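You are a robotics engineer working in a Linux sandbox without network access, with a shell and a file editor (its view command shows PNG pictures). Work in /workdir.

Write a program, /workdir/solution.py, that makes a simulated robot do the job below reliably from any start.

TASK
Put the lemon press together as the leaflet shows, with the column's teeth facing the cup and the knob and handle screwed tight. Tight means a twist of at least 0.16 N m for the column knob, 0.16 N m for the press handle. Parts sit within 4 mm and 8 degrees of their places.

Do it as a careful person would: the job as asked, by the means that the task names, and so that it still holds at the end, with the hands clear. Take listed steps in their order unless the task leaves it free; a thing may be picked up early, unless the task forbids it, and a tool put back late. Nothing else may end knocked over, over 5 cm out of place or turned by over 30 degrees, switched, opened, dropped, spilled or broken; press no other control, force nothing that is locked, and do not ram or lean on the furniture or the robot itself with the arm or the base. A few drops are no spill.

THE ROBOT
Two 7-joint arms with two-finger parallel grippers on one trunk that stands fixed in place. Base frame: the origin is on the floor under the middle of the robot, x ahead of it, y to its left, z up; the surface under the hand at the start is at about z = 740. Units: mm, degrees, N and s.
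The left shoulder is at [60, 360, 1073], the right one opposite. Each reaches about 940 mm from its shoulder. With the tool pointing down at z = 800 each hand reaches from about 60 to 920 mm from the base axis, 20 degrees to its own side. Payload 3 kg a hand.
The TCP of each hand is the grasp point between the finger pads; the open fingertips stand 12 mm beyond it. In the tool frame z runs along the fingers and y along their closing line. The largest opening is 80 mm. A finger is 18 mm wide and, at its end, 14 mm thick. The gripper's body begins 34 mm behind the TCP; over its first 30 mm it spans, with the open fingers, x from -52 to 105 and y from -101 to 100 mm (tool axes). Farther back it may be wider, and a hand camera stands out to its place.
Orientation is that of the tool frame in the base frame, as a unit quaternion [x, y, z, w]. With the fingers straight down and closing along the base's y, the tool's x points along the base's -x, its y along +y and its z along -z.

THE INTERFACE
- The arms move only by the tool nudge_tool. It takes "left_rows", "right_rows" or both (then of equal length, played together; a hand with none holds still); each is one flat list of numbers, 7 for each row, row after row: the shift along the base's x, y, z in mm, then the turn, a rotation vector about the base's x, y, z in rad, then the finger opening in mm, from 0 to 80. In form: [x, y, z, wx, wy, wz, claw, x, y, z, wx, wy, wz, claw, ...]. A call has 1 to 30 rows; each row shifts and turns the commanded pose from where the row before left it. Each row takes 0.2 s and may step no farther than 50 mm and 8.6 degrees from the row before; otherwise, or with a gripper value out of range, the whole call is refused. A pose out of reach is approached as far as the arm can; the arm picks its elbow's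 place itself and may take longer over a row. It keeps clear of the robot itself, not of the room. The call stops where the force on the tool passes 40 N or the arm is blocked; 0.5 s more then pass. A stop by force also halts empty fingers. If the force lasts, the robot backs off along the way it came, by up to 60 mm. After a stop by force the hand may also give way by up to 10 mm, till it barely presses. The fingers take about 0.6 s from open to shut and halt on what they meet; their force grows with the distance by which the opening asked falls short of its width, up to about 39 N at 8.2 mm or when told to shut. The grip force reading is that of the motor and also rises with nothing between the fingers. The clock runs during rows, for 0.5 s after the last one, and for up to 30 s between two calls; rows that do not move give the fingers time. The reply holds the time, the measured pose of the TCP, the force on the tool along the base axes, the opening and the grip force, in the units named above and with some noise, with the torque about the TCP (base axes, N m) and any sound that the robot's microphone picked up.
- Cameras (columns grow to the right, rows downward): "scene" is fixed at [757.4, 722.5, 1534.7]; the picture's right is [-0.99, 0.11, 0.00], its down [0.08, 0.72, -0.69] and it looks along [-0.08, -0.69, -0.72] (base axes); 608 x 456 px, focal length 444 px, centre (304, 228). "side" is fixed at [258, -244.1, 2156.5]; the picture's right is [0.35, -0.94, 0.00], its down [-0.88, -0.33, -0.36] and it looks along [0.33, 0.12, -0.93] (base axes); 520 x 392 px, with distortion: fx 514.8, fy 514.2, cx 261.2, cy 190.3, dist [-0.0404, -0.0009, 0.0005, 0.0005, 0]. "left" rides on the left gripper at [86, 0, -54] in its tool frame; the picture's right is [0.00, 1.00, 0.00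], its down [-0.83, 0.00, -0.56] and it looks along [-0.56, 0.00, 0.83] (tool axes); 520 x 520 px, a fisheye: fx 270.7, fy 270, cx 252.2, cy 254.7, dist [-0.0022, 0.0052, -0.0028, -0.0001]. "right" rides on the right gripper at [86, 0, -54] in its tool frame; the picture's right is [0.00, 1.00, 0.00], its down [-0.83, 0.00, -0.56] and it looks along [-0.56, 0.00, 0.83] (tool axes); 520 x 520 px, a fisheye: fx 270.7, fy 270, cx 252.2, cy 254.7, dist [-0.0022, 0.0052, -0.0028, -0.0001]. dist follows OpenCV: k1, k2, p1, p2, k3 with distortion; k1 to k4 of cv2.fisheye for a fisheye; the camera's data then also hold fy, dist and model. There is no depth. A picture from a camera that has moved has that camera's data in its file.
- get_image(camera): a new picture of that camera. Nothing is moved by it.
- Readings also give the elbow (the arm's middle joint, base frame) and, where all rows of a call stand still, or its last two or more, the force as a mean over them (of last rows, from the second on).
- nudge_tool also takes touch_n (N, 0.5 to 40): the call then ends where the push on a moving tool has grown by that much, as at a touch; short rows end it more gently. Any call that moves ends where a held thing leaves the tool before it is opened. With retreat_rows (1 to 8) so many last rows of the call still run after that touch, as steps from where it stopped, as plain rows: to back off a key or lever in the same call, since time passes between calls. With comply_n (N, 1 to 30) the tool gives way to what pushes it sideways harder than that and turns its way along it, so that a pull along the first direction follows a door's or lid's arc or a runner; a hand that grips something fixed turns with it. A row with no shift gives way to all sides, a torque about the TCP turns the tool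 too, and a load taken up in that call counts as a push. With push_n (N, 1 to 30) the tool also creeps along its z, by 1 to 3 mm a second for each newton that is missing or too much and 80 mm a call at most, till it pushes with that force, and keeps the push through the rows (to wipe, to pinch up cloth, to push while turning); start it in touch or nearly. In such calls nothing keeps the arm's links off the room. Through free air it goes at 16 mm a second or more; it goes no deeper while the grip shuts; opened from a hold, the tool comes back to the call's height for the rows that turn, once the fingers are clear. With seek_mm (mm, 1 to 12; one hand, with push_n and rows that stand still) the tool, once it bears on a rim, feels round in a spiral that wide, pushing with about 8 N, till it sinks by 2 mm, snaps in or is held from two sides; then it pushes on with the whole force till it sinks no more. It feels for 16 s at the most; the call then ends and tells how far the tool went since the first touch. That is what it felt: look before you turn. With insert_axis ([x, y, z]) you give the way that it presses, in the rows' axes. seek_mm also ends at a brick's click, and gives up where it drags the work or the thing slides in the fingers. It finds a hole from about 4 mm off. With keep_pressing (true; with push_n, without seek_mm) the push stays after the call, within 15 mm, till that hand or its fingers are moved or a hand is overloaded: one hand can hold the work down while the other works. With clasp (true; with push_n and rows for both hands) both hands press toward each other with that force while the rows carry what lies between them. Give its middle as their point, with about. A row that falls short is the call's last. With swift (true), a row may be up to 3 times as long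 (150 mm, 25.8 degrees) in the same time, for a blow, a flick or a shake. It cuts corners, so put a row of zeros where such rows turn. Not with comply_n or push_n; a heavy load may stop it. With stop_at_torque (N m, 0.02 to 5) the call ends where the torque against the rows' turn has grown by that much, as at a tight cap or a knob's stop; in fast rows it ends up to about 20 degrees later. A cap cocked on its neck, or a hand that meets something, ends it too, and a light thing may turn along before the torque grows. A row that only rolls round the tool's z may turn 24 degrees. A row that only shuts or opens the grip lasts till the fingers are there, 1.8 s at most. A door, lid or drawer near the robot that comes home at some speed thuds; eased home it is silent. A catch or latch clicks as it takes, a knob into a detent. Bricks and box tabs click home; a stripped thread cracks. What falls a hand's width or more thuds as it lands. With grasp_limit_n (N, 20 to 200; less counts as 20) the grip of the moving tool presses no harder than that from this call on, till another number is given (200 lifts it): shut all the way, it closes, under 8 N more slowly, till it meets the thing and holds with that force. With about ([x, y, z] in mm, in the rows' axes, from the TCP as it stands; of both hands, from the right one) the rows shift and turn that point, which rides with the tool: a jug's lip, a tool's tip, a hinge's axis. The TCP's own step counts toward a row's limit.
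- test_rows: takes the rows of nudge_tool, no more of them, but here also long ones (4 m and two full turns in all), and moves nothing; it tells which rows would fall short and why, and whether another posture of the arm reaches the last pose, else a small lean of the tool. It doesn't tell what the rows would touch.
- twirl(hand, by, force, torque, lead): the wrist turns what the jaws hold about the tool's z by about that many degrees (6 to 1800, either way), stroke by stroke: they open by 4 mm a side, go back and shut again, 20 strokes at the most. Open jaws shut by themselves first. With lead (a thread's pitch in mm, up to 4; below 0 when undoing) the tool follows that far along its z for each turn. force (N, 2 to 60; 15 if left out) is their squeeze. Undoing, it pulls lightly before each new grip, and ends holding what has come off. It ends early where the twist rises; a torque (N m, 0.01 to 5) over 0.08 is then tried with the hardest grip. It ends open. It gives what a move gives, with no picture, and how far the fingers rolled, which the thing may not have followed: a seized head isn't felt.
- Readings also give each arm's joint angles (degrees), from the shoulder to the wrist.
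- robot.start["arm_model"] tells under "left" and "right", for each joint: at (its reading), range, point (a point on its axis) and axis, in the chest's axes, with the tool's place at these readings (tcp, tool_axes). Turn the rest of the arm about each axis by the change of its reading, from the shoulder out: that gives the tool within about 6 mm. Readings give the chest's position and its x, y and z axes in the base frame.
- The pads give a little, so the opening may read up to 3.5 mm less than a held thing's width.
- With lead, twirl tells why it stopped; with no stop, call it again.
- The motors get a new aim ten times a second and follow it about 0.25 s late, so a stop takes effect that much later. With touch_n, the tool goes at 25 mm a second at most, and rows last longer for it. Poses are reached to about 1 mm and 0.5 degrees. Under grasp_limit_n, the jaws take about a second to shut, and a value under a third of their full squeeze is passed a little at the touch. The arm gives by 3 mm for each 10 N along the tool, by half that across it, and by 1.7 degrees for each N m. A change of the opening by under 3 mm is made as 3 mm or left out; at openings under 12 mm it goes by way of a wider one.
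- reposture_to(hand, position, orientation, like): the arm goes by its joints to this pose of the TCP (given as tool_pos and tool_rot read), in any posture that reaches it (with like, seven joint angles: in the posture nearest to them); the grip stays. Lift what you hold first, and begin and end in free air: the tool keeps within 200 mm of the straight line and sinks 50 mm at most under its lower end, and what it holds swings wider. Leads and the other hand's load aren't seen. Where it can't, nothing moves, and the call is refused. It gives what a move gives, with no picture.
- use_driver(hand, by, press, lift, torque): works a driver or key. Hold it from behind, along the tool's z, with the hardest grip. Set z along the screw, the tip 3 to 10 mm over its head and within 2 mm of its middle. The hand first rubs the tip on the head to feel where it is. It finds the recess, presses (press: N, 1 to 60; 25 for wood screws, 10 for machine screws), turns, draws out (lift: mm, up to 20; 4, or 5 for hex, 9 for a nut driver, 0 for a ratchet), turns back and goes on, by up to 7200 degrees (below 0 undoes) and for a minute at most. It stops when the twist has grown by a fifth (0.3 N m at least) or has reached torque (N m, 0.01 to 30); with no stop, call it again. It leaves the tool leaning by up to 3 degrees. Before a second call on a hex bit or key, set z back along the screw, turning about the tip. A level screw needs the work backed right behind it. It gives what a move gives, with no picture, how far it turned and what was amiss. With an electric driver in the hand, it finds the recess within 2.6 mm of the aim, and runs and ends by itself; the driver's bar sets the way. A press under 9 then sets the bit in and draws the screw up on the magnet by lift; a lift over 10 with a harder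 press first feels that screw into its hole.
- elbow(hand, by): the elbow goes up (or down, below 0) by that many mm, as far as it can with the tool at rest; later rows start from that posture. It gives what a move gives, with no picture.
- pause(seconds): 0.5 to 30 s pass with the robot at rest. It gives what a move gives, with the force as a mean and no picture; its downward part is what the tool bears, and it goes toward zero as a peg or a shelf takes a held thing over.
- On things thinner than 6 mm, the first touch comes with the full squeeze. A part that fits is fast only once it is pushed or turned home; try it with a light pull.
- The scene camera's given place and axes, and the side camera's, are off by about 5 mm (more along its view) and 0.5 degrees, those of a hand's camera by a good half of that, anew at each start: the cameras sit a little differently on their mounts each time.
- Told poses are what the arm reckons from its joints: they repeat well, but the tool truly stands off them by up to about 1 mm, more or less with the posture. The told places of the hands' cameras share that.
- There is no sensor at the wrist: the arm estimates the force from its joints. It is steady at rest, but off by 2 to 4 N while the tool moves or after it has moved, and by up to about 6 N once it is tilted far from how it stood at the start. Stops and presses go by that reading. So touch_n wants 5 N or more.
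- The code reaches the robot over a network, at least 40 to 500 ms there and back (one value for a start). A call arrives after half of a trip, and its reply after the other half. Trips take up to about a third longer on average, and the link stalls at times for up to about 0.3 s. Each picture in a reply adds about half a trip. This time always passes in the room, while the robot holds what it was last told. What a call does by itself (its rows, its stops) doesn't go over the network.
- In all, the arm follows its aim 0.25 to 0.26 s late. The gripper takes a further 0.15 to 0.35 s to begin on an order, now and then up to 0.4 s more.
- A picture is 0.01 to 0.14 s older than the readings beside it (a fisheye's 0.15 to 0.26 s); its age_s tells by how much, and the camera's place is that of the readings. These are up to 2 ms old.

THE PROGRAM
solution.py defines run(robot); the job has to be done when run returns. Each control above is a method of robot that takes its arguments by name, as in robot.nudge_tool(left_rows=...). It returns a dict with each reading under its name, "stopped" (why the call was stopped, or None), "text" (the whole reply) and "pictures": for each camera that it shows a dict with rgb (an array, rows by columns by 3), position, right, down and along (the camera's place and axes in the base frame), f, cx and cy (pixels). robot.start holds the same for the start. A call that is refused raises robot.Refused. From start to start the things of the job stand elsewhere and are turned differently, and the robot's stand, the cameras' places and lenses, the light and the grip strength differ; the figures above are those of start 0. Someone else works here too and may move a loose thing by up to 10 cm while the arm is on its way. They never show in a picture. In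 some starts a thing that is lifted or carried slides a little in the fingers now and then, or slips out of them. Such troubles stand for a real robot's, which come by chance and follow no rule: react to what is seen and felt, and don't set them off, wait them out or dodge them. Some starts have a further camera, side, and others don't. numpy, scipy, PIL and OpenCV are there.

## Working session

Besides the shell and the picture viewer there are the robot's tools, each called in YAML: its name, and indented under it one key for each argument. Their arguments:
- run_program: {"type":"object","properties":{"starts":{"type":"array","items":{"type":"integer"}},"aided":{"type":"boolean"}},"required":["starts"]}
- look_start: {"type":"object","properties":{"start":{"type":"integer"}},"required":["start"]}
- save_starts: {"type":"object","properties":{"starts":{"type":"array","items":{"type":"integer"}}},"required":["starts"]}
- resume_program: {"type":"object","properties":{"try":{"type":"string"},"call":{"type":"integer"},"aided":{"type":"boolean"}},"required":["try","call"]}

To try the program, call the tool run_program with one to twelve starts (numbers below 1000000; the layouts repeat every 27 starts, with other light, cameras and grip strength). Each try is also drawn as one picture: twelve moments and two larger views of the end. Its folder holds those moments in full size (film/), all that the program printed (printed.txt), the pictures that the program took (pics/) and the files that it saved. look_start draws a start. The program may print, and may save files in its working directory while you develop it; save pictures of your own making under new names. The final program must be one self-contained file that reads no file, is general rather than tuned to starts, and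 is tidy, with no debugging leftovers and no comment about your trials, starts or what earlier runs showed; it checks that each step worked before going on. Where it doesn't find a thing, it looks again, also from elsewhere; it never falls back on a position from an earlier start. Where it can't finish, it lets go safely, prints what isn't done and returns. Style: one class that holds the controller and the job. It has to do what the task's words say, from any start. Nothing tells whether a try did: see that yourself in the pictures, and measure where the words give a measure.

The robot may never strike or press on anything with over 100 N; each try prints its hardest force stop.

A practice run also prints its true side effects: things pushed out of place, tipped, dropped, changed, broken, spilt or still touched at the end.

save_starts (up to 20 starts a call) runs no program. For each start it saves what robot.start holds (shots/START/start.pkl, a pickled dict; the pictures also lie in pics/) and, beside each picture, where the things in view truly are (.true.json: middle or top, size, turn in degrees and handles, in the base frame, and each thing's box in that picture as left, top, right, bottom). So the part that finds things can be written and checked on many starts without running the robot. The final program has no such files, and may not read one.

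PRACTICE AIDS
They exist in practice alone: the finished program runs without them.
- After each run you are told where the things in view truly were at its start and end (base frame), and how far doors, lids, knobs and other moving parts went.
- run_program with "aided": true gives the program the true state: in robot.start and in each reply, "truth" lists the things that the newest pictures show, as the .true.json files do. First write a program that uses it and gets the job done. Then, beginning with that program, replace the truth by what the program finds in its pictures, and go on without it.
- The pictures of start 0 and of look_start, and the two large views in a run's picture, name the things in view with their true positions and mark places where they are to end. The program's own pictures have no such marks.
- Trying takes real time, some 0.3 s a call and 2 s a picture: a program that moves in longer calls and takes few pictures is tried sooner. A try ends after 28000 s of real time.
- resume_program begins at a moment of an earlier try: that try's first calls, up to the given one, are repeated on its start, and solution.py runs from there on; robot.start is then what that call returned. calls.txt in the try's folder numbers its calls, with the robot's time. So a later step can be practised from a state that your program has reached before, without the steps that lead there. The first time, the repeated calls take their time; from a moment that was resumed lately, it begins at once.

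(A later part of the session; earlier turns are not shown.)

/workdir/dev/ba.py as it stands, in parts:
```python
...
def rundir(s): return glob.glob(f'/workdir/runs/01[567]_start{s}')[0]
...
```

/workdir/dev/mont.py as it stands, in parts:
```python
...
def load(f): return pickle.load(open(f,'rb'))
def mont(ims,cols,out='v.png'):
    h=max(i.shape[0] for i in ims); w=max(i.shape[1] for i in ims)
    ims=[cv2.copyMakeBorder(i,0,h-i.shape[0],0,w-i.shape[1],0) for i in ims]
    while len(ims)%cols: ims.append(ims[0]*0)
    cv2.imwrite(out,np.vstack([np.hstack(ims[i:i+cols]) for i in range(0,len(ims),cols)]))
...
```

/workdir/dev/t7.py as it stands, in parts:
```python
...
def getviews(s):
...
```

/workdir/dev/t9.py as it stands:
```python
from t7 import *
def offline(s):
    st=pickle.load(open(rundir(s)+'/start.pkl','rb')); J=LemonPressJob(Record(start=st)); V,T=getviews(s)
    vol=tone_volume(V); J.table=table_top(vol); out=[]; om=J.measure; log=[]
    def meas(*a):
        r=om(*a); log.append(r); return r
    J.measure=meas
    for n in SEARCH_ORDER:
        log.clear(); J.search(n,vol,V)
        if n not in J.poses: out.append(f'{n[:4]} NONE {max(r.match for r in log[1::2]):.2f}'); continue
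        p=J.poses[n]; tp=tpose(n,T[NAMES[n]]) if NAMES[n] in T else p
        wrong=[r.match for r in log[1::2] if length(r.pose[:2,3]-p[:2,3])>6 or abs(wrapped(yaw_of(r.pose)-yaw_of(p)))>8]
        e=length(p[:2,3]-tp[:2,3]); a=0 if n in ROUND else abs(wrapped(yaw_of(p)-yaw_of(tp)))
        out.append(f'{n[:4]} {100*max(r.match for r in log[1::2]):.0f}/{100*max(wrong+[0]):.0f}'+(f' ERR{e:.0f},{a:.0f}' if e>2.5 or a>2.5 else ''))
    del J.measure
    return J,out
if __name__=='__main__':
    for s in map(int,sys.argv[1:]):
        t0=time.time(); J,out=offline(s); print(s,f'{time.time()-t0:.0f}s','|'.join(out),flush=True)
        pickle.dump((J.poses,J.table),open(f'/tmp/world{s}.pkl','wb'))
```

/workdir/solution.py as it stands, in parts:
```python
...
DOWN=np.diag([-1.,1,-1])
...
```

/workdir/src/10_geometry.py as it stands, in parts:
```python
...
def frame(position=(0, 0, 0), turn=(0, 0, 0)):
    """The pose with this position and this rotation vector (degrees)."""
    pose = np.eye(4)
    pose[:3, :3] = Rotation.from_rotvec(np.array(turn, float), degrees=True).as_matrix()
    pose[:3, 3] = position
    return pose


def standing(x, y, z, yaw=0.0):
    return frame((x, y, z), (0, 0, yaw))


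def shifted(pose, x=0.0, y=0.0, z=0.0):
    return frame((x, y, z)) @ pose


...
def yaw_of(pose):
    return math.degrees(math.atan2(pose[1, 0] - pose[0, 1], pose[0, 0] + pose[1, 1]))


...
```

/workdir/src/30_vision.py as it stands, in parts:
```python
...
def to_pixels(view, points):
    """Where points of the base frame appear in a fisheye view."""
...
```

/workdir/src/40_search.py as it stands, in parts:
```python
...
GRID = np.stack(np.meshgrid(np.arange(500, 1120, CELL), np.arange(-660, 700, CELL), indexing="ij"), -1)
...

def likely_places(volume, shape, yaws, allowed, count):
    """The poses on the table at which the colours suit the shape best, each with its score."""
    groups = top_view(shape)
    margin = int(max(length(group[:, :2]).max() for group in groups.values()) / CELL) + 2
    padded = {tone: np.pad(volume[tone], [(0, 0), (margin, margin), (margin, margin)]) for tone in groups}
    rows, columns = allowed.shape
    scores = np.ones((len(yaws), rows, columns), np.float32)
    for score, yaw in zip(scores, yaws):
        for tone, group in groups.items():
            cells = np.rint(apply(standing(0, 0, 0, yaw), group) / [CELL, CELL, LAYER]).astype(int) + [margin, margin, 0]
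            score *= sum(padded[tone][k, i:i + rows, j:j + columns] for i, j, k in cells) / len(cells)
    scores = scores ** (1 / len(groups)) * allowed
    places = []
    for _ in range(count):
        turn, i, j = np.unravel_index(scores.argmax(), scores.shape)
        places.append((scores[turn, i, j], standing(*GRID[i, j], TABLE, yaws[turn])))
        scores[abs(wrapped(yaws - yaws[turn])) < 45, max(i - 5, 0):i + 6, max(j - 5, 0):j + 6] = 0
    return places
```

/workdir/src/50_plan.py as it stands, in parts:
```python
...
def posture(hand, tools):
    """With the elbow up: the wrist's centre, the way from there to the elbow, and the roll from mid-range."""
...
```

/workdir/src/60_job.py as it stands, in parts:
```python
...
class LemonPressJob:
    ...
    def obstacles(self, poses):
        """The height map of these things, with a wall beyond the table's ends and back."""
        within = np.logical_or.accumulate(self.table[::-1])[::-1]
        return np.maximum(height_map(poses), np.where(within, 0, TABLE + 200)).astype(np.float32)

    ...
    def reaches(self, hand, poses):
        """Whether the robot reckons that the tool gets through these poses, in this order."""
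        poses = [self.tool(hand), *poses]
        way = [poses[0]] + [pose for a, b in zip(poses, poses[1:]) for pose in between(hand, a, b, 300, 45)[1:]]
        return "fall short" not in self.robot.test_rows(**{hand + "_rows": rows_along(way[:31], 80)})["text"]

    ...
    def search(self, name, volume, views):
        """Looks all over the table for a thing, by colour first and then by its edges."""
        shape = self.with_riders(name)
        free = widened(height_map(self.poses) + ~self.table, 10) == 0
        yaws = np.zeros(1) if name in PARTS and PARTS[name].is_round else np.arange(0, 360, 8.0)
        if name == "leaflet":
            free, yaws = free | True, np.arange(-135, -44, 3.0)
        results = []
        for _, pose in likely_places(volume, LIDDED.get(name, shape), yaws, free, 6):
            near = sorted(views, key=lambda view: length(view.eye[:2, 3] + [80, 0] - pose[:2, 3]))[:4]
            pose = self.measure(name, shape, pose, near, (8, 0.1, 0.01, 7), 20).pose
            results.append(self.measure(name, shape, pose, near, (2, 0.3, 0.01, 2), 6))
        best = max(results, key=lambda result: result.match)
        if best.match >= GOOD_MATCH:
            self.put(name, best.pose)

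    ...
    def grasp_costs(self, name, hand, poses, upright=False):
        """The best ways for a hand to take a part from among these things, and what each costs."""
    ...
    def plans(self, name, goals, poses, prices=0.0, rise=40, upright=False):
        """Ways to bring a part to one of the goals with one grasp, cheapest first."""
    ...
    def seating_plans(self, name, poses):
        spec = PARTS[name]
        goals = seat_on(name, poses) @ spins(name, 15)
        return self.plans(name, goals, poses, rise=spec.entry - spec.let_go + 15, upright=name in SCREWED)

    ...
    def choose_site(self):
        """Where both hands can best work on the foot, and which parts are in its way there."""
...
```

View /workdir/v.png

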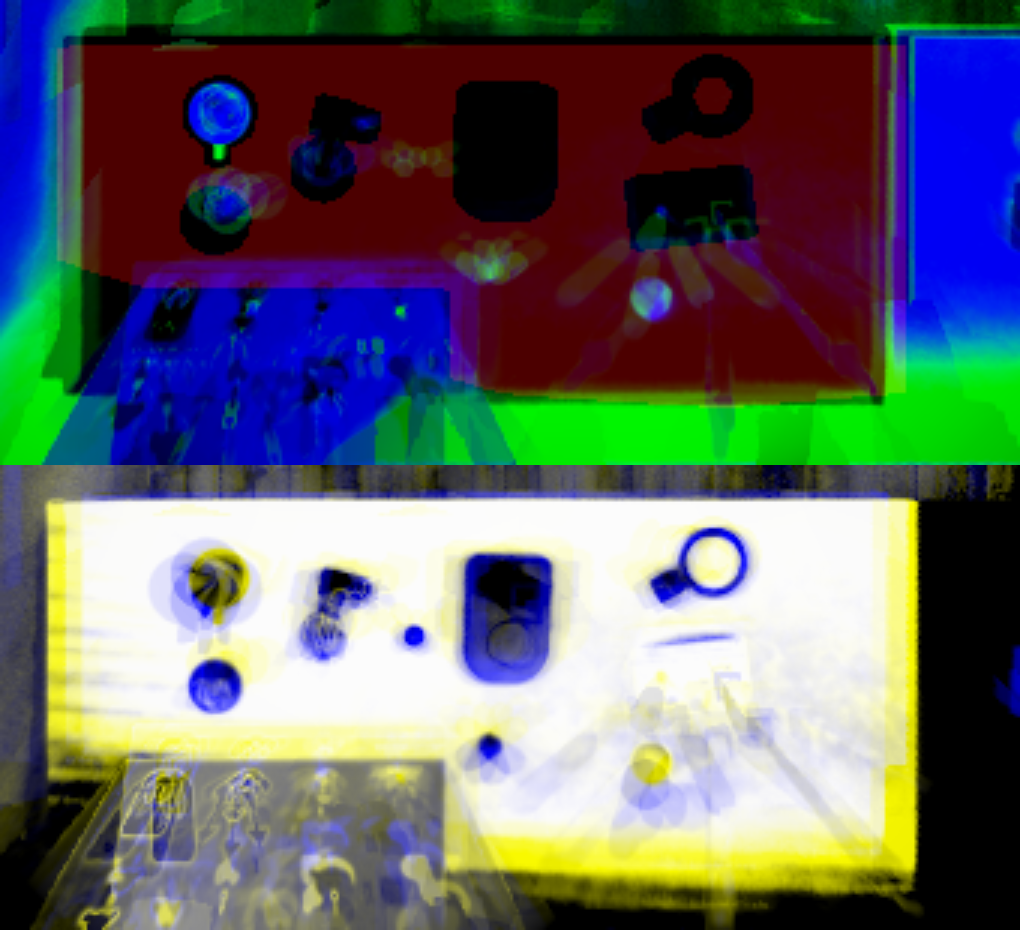

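```bash
cd /workdir && python3 - <<'EOF'
t=open('src/40_search.py').read()
t=t.replace("def likely_places(volume, shape, yaws, allowed, count):","def likely_places(volume, shape, yaws, free, count):")
t=t.replace('''    padded = {tone: np.pad(volume[tone], [(0, 0), (margin, margin), (margin, margin)]) for tone in groups}
    rows, columns = allowed.shape''','''    padded = {tone: np.pad(volume[tone] * (free | (tone == BARE)), [(0, 0)] + [(margin, margin)] * 2) for tone in groups}
    rows, columns = free.shape''')
t=t.replace("scores = scores ** (1 / len(groups)) * allowed\n    places = []","places = []")
t=t.replace("places.append((scores[turn, i, j], standing(*GRID[i, j], TABLE, yaws[turn])))","places.append(standing(*GRID[i, j], TABLE, yaws[turn]))")
t=t.replace('"""The poses on the table at which the colours suit the shape best, each with its score."""','"""The poses on the free part of the table at which the colours suit the shape best."""')
open('src/40_search.py','w').write(t)
t=open('src/60_job.py').read()
t=t.replace("for _, pose in likely_places","for pose in likely_places").replace("~self.table, 10) == 0","~self.table, 4) == 0")
open('src/60_job.py','w').write(t)
EOF
cd dev; cat > t11.py <<'EOF'
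from t9 import *
np.seterr(invalid='ignore')
for s in map(int,sys.argv[1:]):
    st=pickle.load(open(rundir(s)+'/start.pkl','rb')); J=LemonPressJob(Record(start=st)); J.poses,J.table=pickle.load(open(f'/tmp/world{s}.pkl','rb'))
    t0=time.time(); site,way=J.choose_site(); f=J.poses['foot']; P={n:p for n,p in J.poses.items() if n not in way}; out=[]
    def d(pl): return '--' if not pl else f"{pl[0].hand[0]}{np.degrees(np.arccos(-pl[0].hold[2,2])):.0f}:{pl[0].cost:.1f}"
    if abs(site-f).max()>0: out.append('foot '+d(J.plans('foot',site[None],P)))
    P['foot']=site
    for n in list(PARTS)[1:]:
        if n in P:
            pl=J.seating_plans(n,P); out.append(n[:3]+' '+d(pl)+('' if pl else '('+','.join(f'{c[0]:.1f}' if len(c) else 'x' for c in (J.grasp_costs(n,h,P)[1] for h in HANDS))+')'))
        P[n]=site@PARTS[n].seat
    print(s,f'{time.time()-t0:.0f}s ({f[0,3]:.0f},{f[1,3]:.0f},{yaw_of(f):.0f})->({site[0,3]:.0f},{site[1,3]:.0f},{yaw_of(site):.0f})',way,'|'.join(out),flush=True)
EOF
export OMP_NUM_THREADS=1 OPENBLAS_NUM_THREADS=1; python3 t9.py 7 12; (python3 t11.py $(seq 0 13) > /tmp/a.txt 2>&1 & python3 t11.py $(seq 14 26) > /tmp/b.txt 2>&1; wait); cat /tmp/a.txt /tmp/b.txt
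```

```text
7 20s leaf 64/56 ERR4,0|foot 63/32 ERR3,0|bloc 79/45|arm 85/68|head 72/31|stra 85/35|funn 72/66|cup 81/30 ERR3,0|spri 69/31 ERR3,0|knob 91/64
12 13s leaf 70/66 ERR6,0|foot 62/30|bloc 75/53|arm 82/66|head 72/36|stra 68/40|funn 73/64|cup 75/32|spri 66/28|knob 82/73
0 10s (614,-27,80)->(700,-22,-100) [] foot r0:0.6|cup l0:0.0|col l48:3.9|arm l0:1.3|fun r12:3.4|str r12:3.5|spr l0:5.6|hea r0:1.0|kno --(x,x)|han --(3.7,x)
1 14s (813,88,-86)->(700,110,-100) [] foot l24:1.2|cup l0:0.0|col l12:0.9|arm l0:0.9|fun r12:3.6|str r12:3.5|spr l12:6.7|hea l0:1.8|kno l0:2.4|han l0:2.0
2 15s (683,65,17)->(678,110,-20) [] foot l0:0.1|cup l0:0.0|col l0:0.1|arm l0:1.1|fun r0:3.5|str r12:3.4|spr --(x,x)|hea r0:1.4|kno l0:1.4|han l0:0.1
3 13s (751,46,-107)->(700,22,-100) [] foot l0:0.5|cup l0:0.0|col l0:0.3|arm l0:1.6|fun r12:3.6|str r12:3.5|spr l12:10.0|hea r0:1.0|kno r0:0.8|han l0:2.4
4 14s (711,115,-27)->(700,66,-80) [] foot l0:0.2|cup l0:0.0|col l0:0.1|arm l0:1.2|fun r12:3.7|str --(x,x)|spr l12:8.0|hea r0:1.5|kno l0:0.9|han l0:0.1
5 13s (759,-36,-93)->(700,-22,-80) [] foot r12:0.6|cup l0:0.0|col l24:1.6|arm l0:0.9|fun r24:5.1|str r12:3.3|spr l0:5.6|hea r0:1.6|kno r0:2.5|han --(1.8,x)
6 13s (746,-12,-103)->(700,22,-100) [] foot r12:0.6|cup l0:0.0|col l36:2.3|arm l0:0.8|fun r12:3.6|str r12:3.9|spr l0:5.4|hea r0:0.8|kno r0:1.2|han --(4.6,x)
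7 9s (724,53,-2)->(700,22,-100) [] foot l0:0.3|cup --(x,x)|col l12:0.8|arm --(x,x)|fun r12:6.2|str r12:3.3|spr --(x,x)|hea r0:0.9|kno r0:3.0|han l0:1.5
8 9s (684,-21,-144)->(678,88,-20) [] foot l0:0.4|cup l12:1.3|col l12:1.1|arm --(x,x)|fun r0:3.6|str r24:3.9|spr --(x,x)|hea r0:2.9|kno r0:2.7|han l0:3.5
9 13s (823,41,108)->(700,132,-80) ['arm'] foot l24:6.6|cup l0:0.0|col l0:0.4|fun r12:3.4|str r12:3.3|spr l0:5.4|hea r12:3.8|kno l0:1.4|han l0:0.2
10 14s (875,133,109)->(612,88,80) [] foot l36:3.5|cup l0:0.0|col l0:0.4|arm l0:1.8|fun --(x,0.0)|str r24:5.8|spr r36:5.9|hea r0:3.1|kno r0:0.7|han l0:0.0
11 11s (819,-22,-94)->(634,44,140) [] foot l36:3.3|cup l0:0.0|col l0:0.8|arm l0:0.7|fun r12:3.5|str --(x,x)|spr l24:4.6|hea r0:3.0|kno r0:1.6|han l0:0.0
12 11s (656,14,88)->(612,22,100) [] foot r0:0.0|cup --(x,x)|col l0:0.4|arm l0:1.0|fun r12:5.8|str r12:3.6|spr --(x,x)|hea r0:0.7|kno r0:0.7|han l0:0.0
13 12s (659,5,97)->(612,-22,100) [] foot r0:0.0|cup --(x,x)|col l0:0.5|arm --(x,x)|fun r12:4.4|str r12:3.5|spr l0:5.4|hea r0:1.0|kno r0:0.7|han l0:0.0
14 8s (782,68,-90)->(700,22,-100) [] foot l12:0.6|cup l12:0.6|col l24:1.7|arm l0:0.7|fun r12:4.0|str l36:9.3|spr l0:5.4|hea r0:1.1|kno r0:1.4|han --(1.8,x)
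15 17s (869,132,93)->(612,-22,100) ['head'] foot l36:2.3|cup l0:0.1|col l0:0.5|arm l0:0.8|fun r12:3.5|str r12:3.3|spr l0:5.4|kno l0:0.7|han l0:0.0
16 15s (776,-24,-93)->(700,22,-100) [] foot r12:1.0|cup l12:0.6|col l36:2.4|arm l0:1.4|fun r12:4.2|str r12:3.3|spr l0:5.4|hea r0:1.0|kno r0:0.8|han --(1.5,x)
17 12s (763,50,-88)->(612,22,100) [] foot l12:1.2|cup l0:0.0|col l0:0.4|arm l0:1.0|fun r12:5.6|str r12:3.5|spr --(x,x)|hea r0:3.3|kno r0:0.7|han l0:0.0
18 11s (797,154,-62)->(612,110,80) [] foot l12:1.1|cup l0:0.3|col l0:0.7|arm l0:0.7|fun --(x,0.0)|str r24:4.9|spr --(x,x)|hea l0:0.8|kno r0:0.7|han l0:0.2
19 10s (665,88,68)->(612,66,100) [] foot l0:0.1|cup l0:0.0|col l0:0.4|arm l0:1.0|fun r0:9.5|str --(x,x)|spr --(x,x)|hea r0:0.9|kno r0:0.7|han l0:0.0
20 10s (772,47,-91)->(722,22,-100) [] foot l12:0.6|cup l0:0.0|col l24:1.7|arm l0:1.1|fun r12:3.6|str r12:3.5|spr l36:5.2|hea r0:1.2|kno l0:0.8|han --(1.8,x)
21 13s (620,-29,98)->(620,-29,98) [] cup l0:0.0|col l0:0.4|arm l0:0.8|fun --(x,x)|str l24:6.3|spr r36:11.1|hea r0:0.9|kno r0:0.7|han l0:0.4
22 13s (742,61,-98)->(700,44,-100) [] foot l0:0.0|cup --(x,x)|col l0:0.4|arm l0:1.5|fun r12:3.8|str r12:3.3|spr l24:4.6|hea r0:3.5|kno r0:1.5|han l0:0.1
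23 9s (754,-18,-86)->(722,-22,-80) [] foot r12:0.6|cup l0:0.2|col l48:3.6|arm l0:1.0|fun r24:5.3|str r12:4.1|spr l24:4.6|hea r12:2.0|kno r0:0.8|han --(x,x)
24 11s (799,80,-92)->(612,66,100) [] foot l12:1.4|cup l0:0.0|col l48:3.1|arm l0:1.3|fun r0:11.5|str l12:3.3|spr l0:5.4|hea r0:0.7|kno r0:0.7|han --(5.2,x)
25 12s (795,29,-63)->(612,-22,100) [] foot l24:2.4|cup l0:0.0|col l0:0.5|arm l0:0.7|fun r12:3.4|str r12:3.4|spr l36:5.2|hea r0:1.3|kno r0:1.3|han l0:0.0
26 11s (790,79,-90)->(700,66,-100) [] foot l12:0.6|cup l0:0.0|col l12:0.8|arm l0:1.2|fun --(x,x)|str r24:4.2|spr --(x,x)|hea r0:1.2|kno r0:2.8|han l0:1.2
```

```bash
cd /workdir/dev; cat > t12.py <<'EOF'
from t9 import *
np.seterr(invalid='ignore')
ims=[]
for s in map(int,sys.argv[1:]):
    st=pickle.load(open(rundir(s)+'/start.pkl','rb')); J=LemonPressJob(Record(start=st)); J.poses,J.table=pickle.load(open(f'/tmp/world{s}.pkl','rb'))
    H=J.obstacles(J.poses); im=cv2.applyColorMap((np.clip(H-730,0,220)/220*255).astype(np.uint8),cv2.COLORMAP_TURBO); im[H==0]=255
    im=cv2.resize(im,None,fx=2,fy=2,interpolation=0); px=lambda p:(int((p[1]+660)/2),int((p[0]-500)/2))
    for h in HANDS: cv2.circle(im,px(SHOULDERS[h]),390,(150,150,150),1)
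    bad=[]
    for n in PARTS:
        c=min([np.inf]+[x for h in HANDS for x in J.grasp_costs(n,h,J.poses)[1][:1]])
        cv2.putText(im,f'{n[:3]}{c:.0f}',px(J.poses[n][:2,3]+[-22,-25]),0,.45,(0,0,255) if c>5 else (0,0,0),1,cv2.LINE_AA)
    ims.append(lab(im,str(s)))
mont(ims,3,'/workdir/v.png')
EOF
python3 t12.py 0 2 4 7 8 11 12 13 17 18 19 21 22 23 26
```

```text
(no output)
```

View /workdir/v.png

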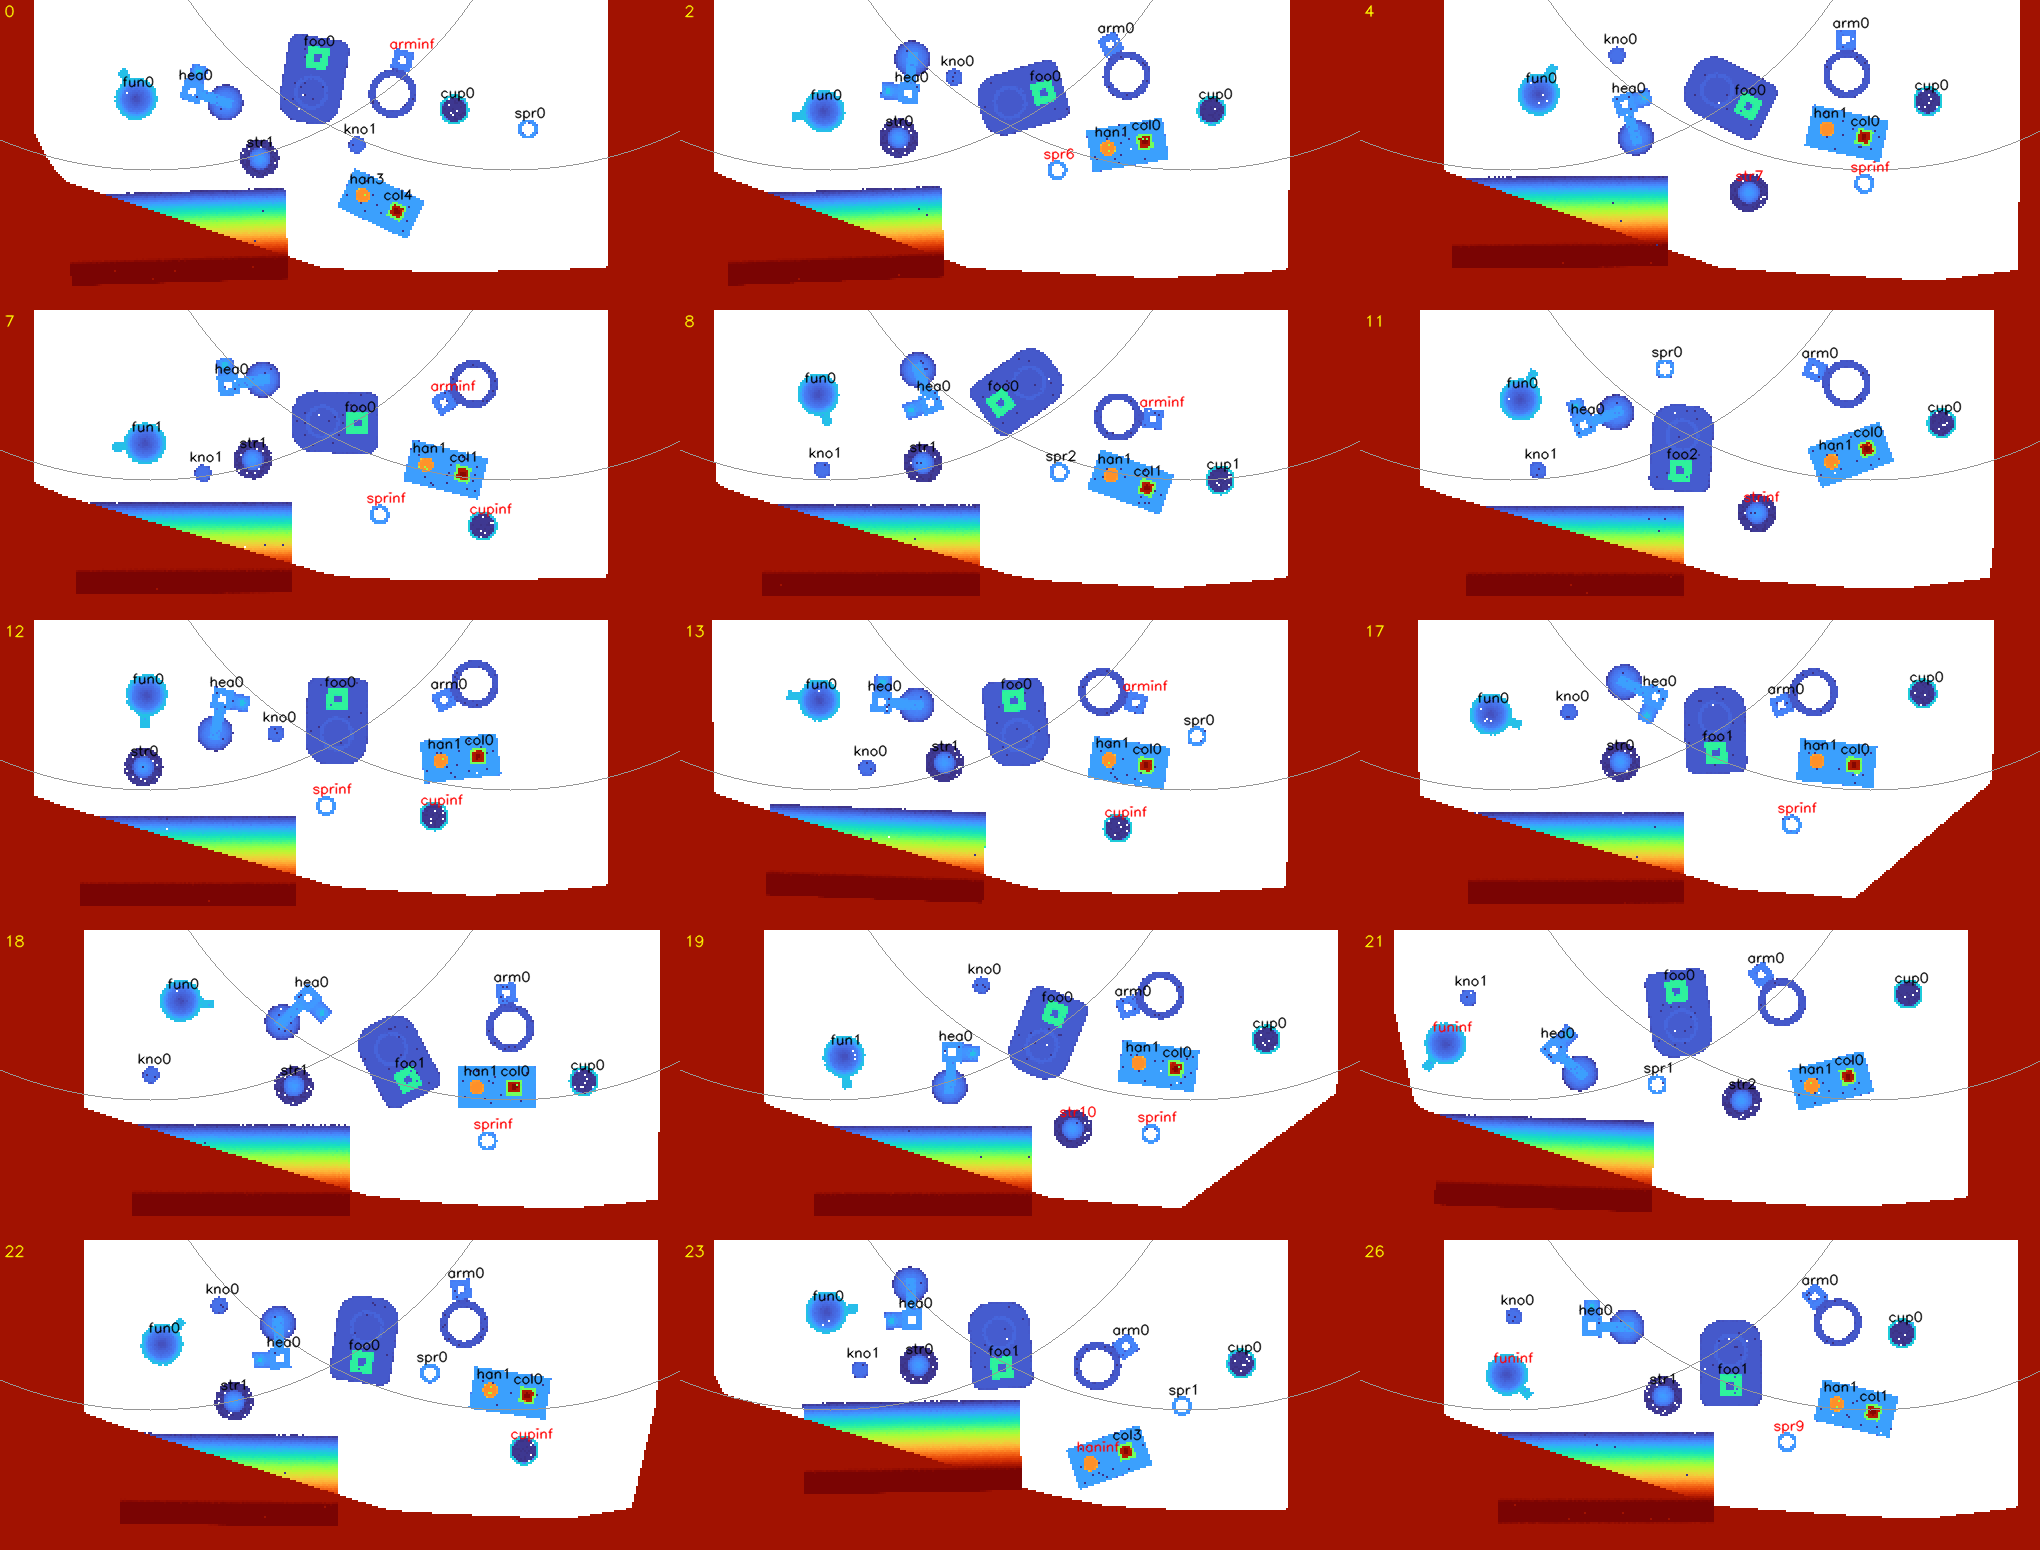

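```bash
cd /workdir/dev; cat > t13.py <<'EOF'
from t7 import *
ims=[]
for s in (21,1):
    V,T=getviews(s); v=V[1]; im=cv2.resize(v.rgb[:,:,::-1].astype(np.uint8),None,fx=1.8,fy=1.8); im=np.clip(im*1.5,0,255).astype(np.uint8)
    y0=-600 if s==21 else -500
    for dy,c in ((0,(0,255,0)),(-50,(0,255,255)),(-100,(0,0,255))):
        for z,x0,x1 in ((0,100,560),(740,543,1080)):
            for p in to_pixels(v,np.array([[x,y0+dy,z] for x in np.linspace(x0,x1,25)])): cv2.circle(im,tuple(np.rint(p*1.8+.4).astype(int)),1,c,-1)
    ims.append(im[:760,:600])
    v=V[3]; im=cv2.resize(v.rgb[:,:,::-1].astype(np.uint8),None,fx=1.8,fy=1.8)
mont(ims,2,'/workdir/v.png')
EOF
python3 t13.py
cd /workdir; cat > dev/e10.py <<'EOF'
def run(robot):
    J=LemonPressJob(robot)
    for hand,sg in (('left',1),('right',-1)):
      for z in (773,876):
        for yaw,lean in ((0,0),(0,-24),(0,-48),(180,36),(180,48)):
            def pose(r):
                a=np.radians(-22*sg); return standing(60+r*np.cos(a),360*sg+r*np.sin(a),z,yaw-22*sg)@DOWN@frame(turn=(0,lean,0))
            lo,hi=740,960
            for _ in range(6):
                m=(lo+hi)/2
                if J.reaches(hand,[shifted(pose(700),z=150),shifted(pose(m),z=60),pose(m)]): lo=m
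                else: hi=m
            print(hand,z,yaw,lean,round(lo),posture(hand,pose(lo)).span.round(),posture(hand,pose(lo)).roll.round())
EOF
cat src/*.py dev/e10.py > solution.py
```

```text
(no output)
```

View /workdir/v.png

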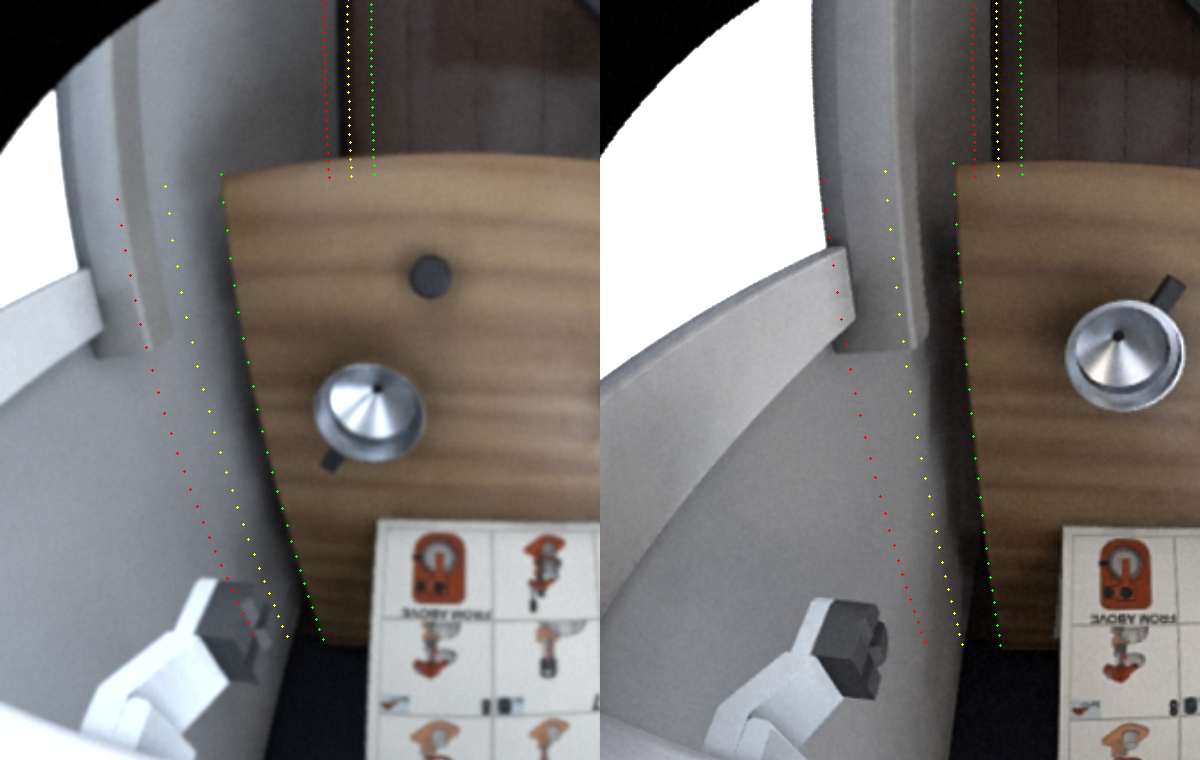

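run_program:
  starts: [21]
  aided: true

```text
start 21: the program ran to its end; ended at 17 s after 120 calls; force stops 0; side effects: none; picture: runs/018_start21/film.png
truly, at the start (base frame, mm): press foot middle [665.0, -23.0, 776.0], turned 97.0 degrees; juice cup middle [625.0, 435.0, 766.0], turned 109.0 degrees; toothed column middle [790.0, 315.0, 847.0], turned 14.0 degrees; ring arm middle [625.0, 170.0, 753.0], turned 127.0 degrees; juice funnel middle [736.0, -497.0, 764.0], turned -39.0 degrees; strainer cone middle [838.0, 102.0, 758.0], turned -81.0 degrees; return spring middle [809.0, -68.0, 758.0], turned 139.0 degrees; press head middle [759.0, -236.0, 763.0], turned 138.0 degrees; column knob middle [634.0, -444.0, 750.0], turned 0.0 degrees; press handle middle [809.0, 242.0, 833.0], turned -76.0 degrees; drying block middle [799.0, 281.0, 764.0], turned -76.0 degrees
truly, at the end (base frame, mm): press foot middle [665.0, -23.0, 776.0], turned 97.0 degrees; juice cup middle [625.0, 435.0, 766.0], turned 109.0 degrees; toothed column middle [790.0, 315.0, 847.0], turned 14.0 degrees; ring arm middle [625.0, 170.0, 753.0], turned 127.0 degrees; juice funnel middle [736.0, -497.0, 764.0], turned -39.0 degrees; strainer cone middle [838.0, 102.0, 758.0], turned -81.0 degrees; return spring middle [809.0, -68.0, 758.0], turned 139.0 degrees; press head middle [759.0, -236.0, 763.0], turned 138.0 degrees; column knob middle [634.0, -444.0, 750.0], turned 0.0 degrees; press handle middle [809.0, 242.0, 833.0], turned -76.0 degrees; drying block middle [799.0, 281.0, 764.0], turned -76.0 degrees
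left 773 0 0 802 720.0 45.0
left 773 0 -24 871 721.0 45.0
left 773 0 -48 740 652.0 -135.0
left 773 180 36 888 719.0 -135.0
left 773 180 48 816 727.0 45.0
left 876 0 0 805 717.0 45.0
left 876 0 -24 884 721.0 45.0
left 876 0 -48 922 720.0 45.0
left 876 180 36 908 720.0 -135.0
left 876 180 48 922 720.0 -135.0
right 773 0 0 802 720.0 -45.0
right 773 0 -24 871 721.0 -45.0
right 773 0 -48 826 737.0 135.0
right 773 180 36 888 719.0 135.0
right 773 180 48 819 730.0 -45.0
right 876 0 0 805 717.0 -45.0
right 876 0 -24 884 721.0 -45.0
right 876 0 -48 922 720.0 -45.0
right 876 180 36 908 720.0 135.0
right 876 180 48 922 720.0 135.0
```

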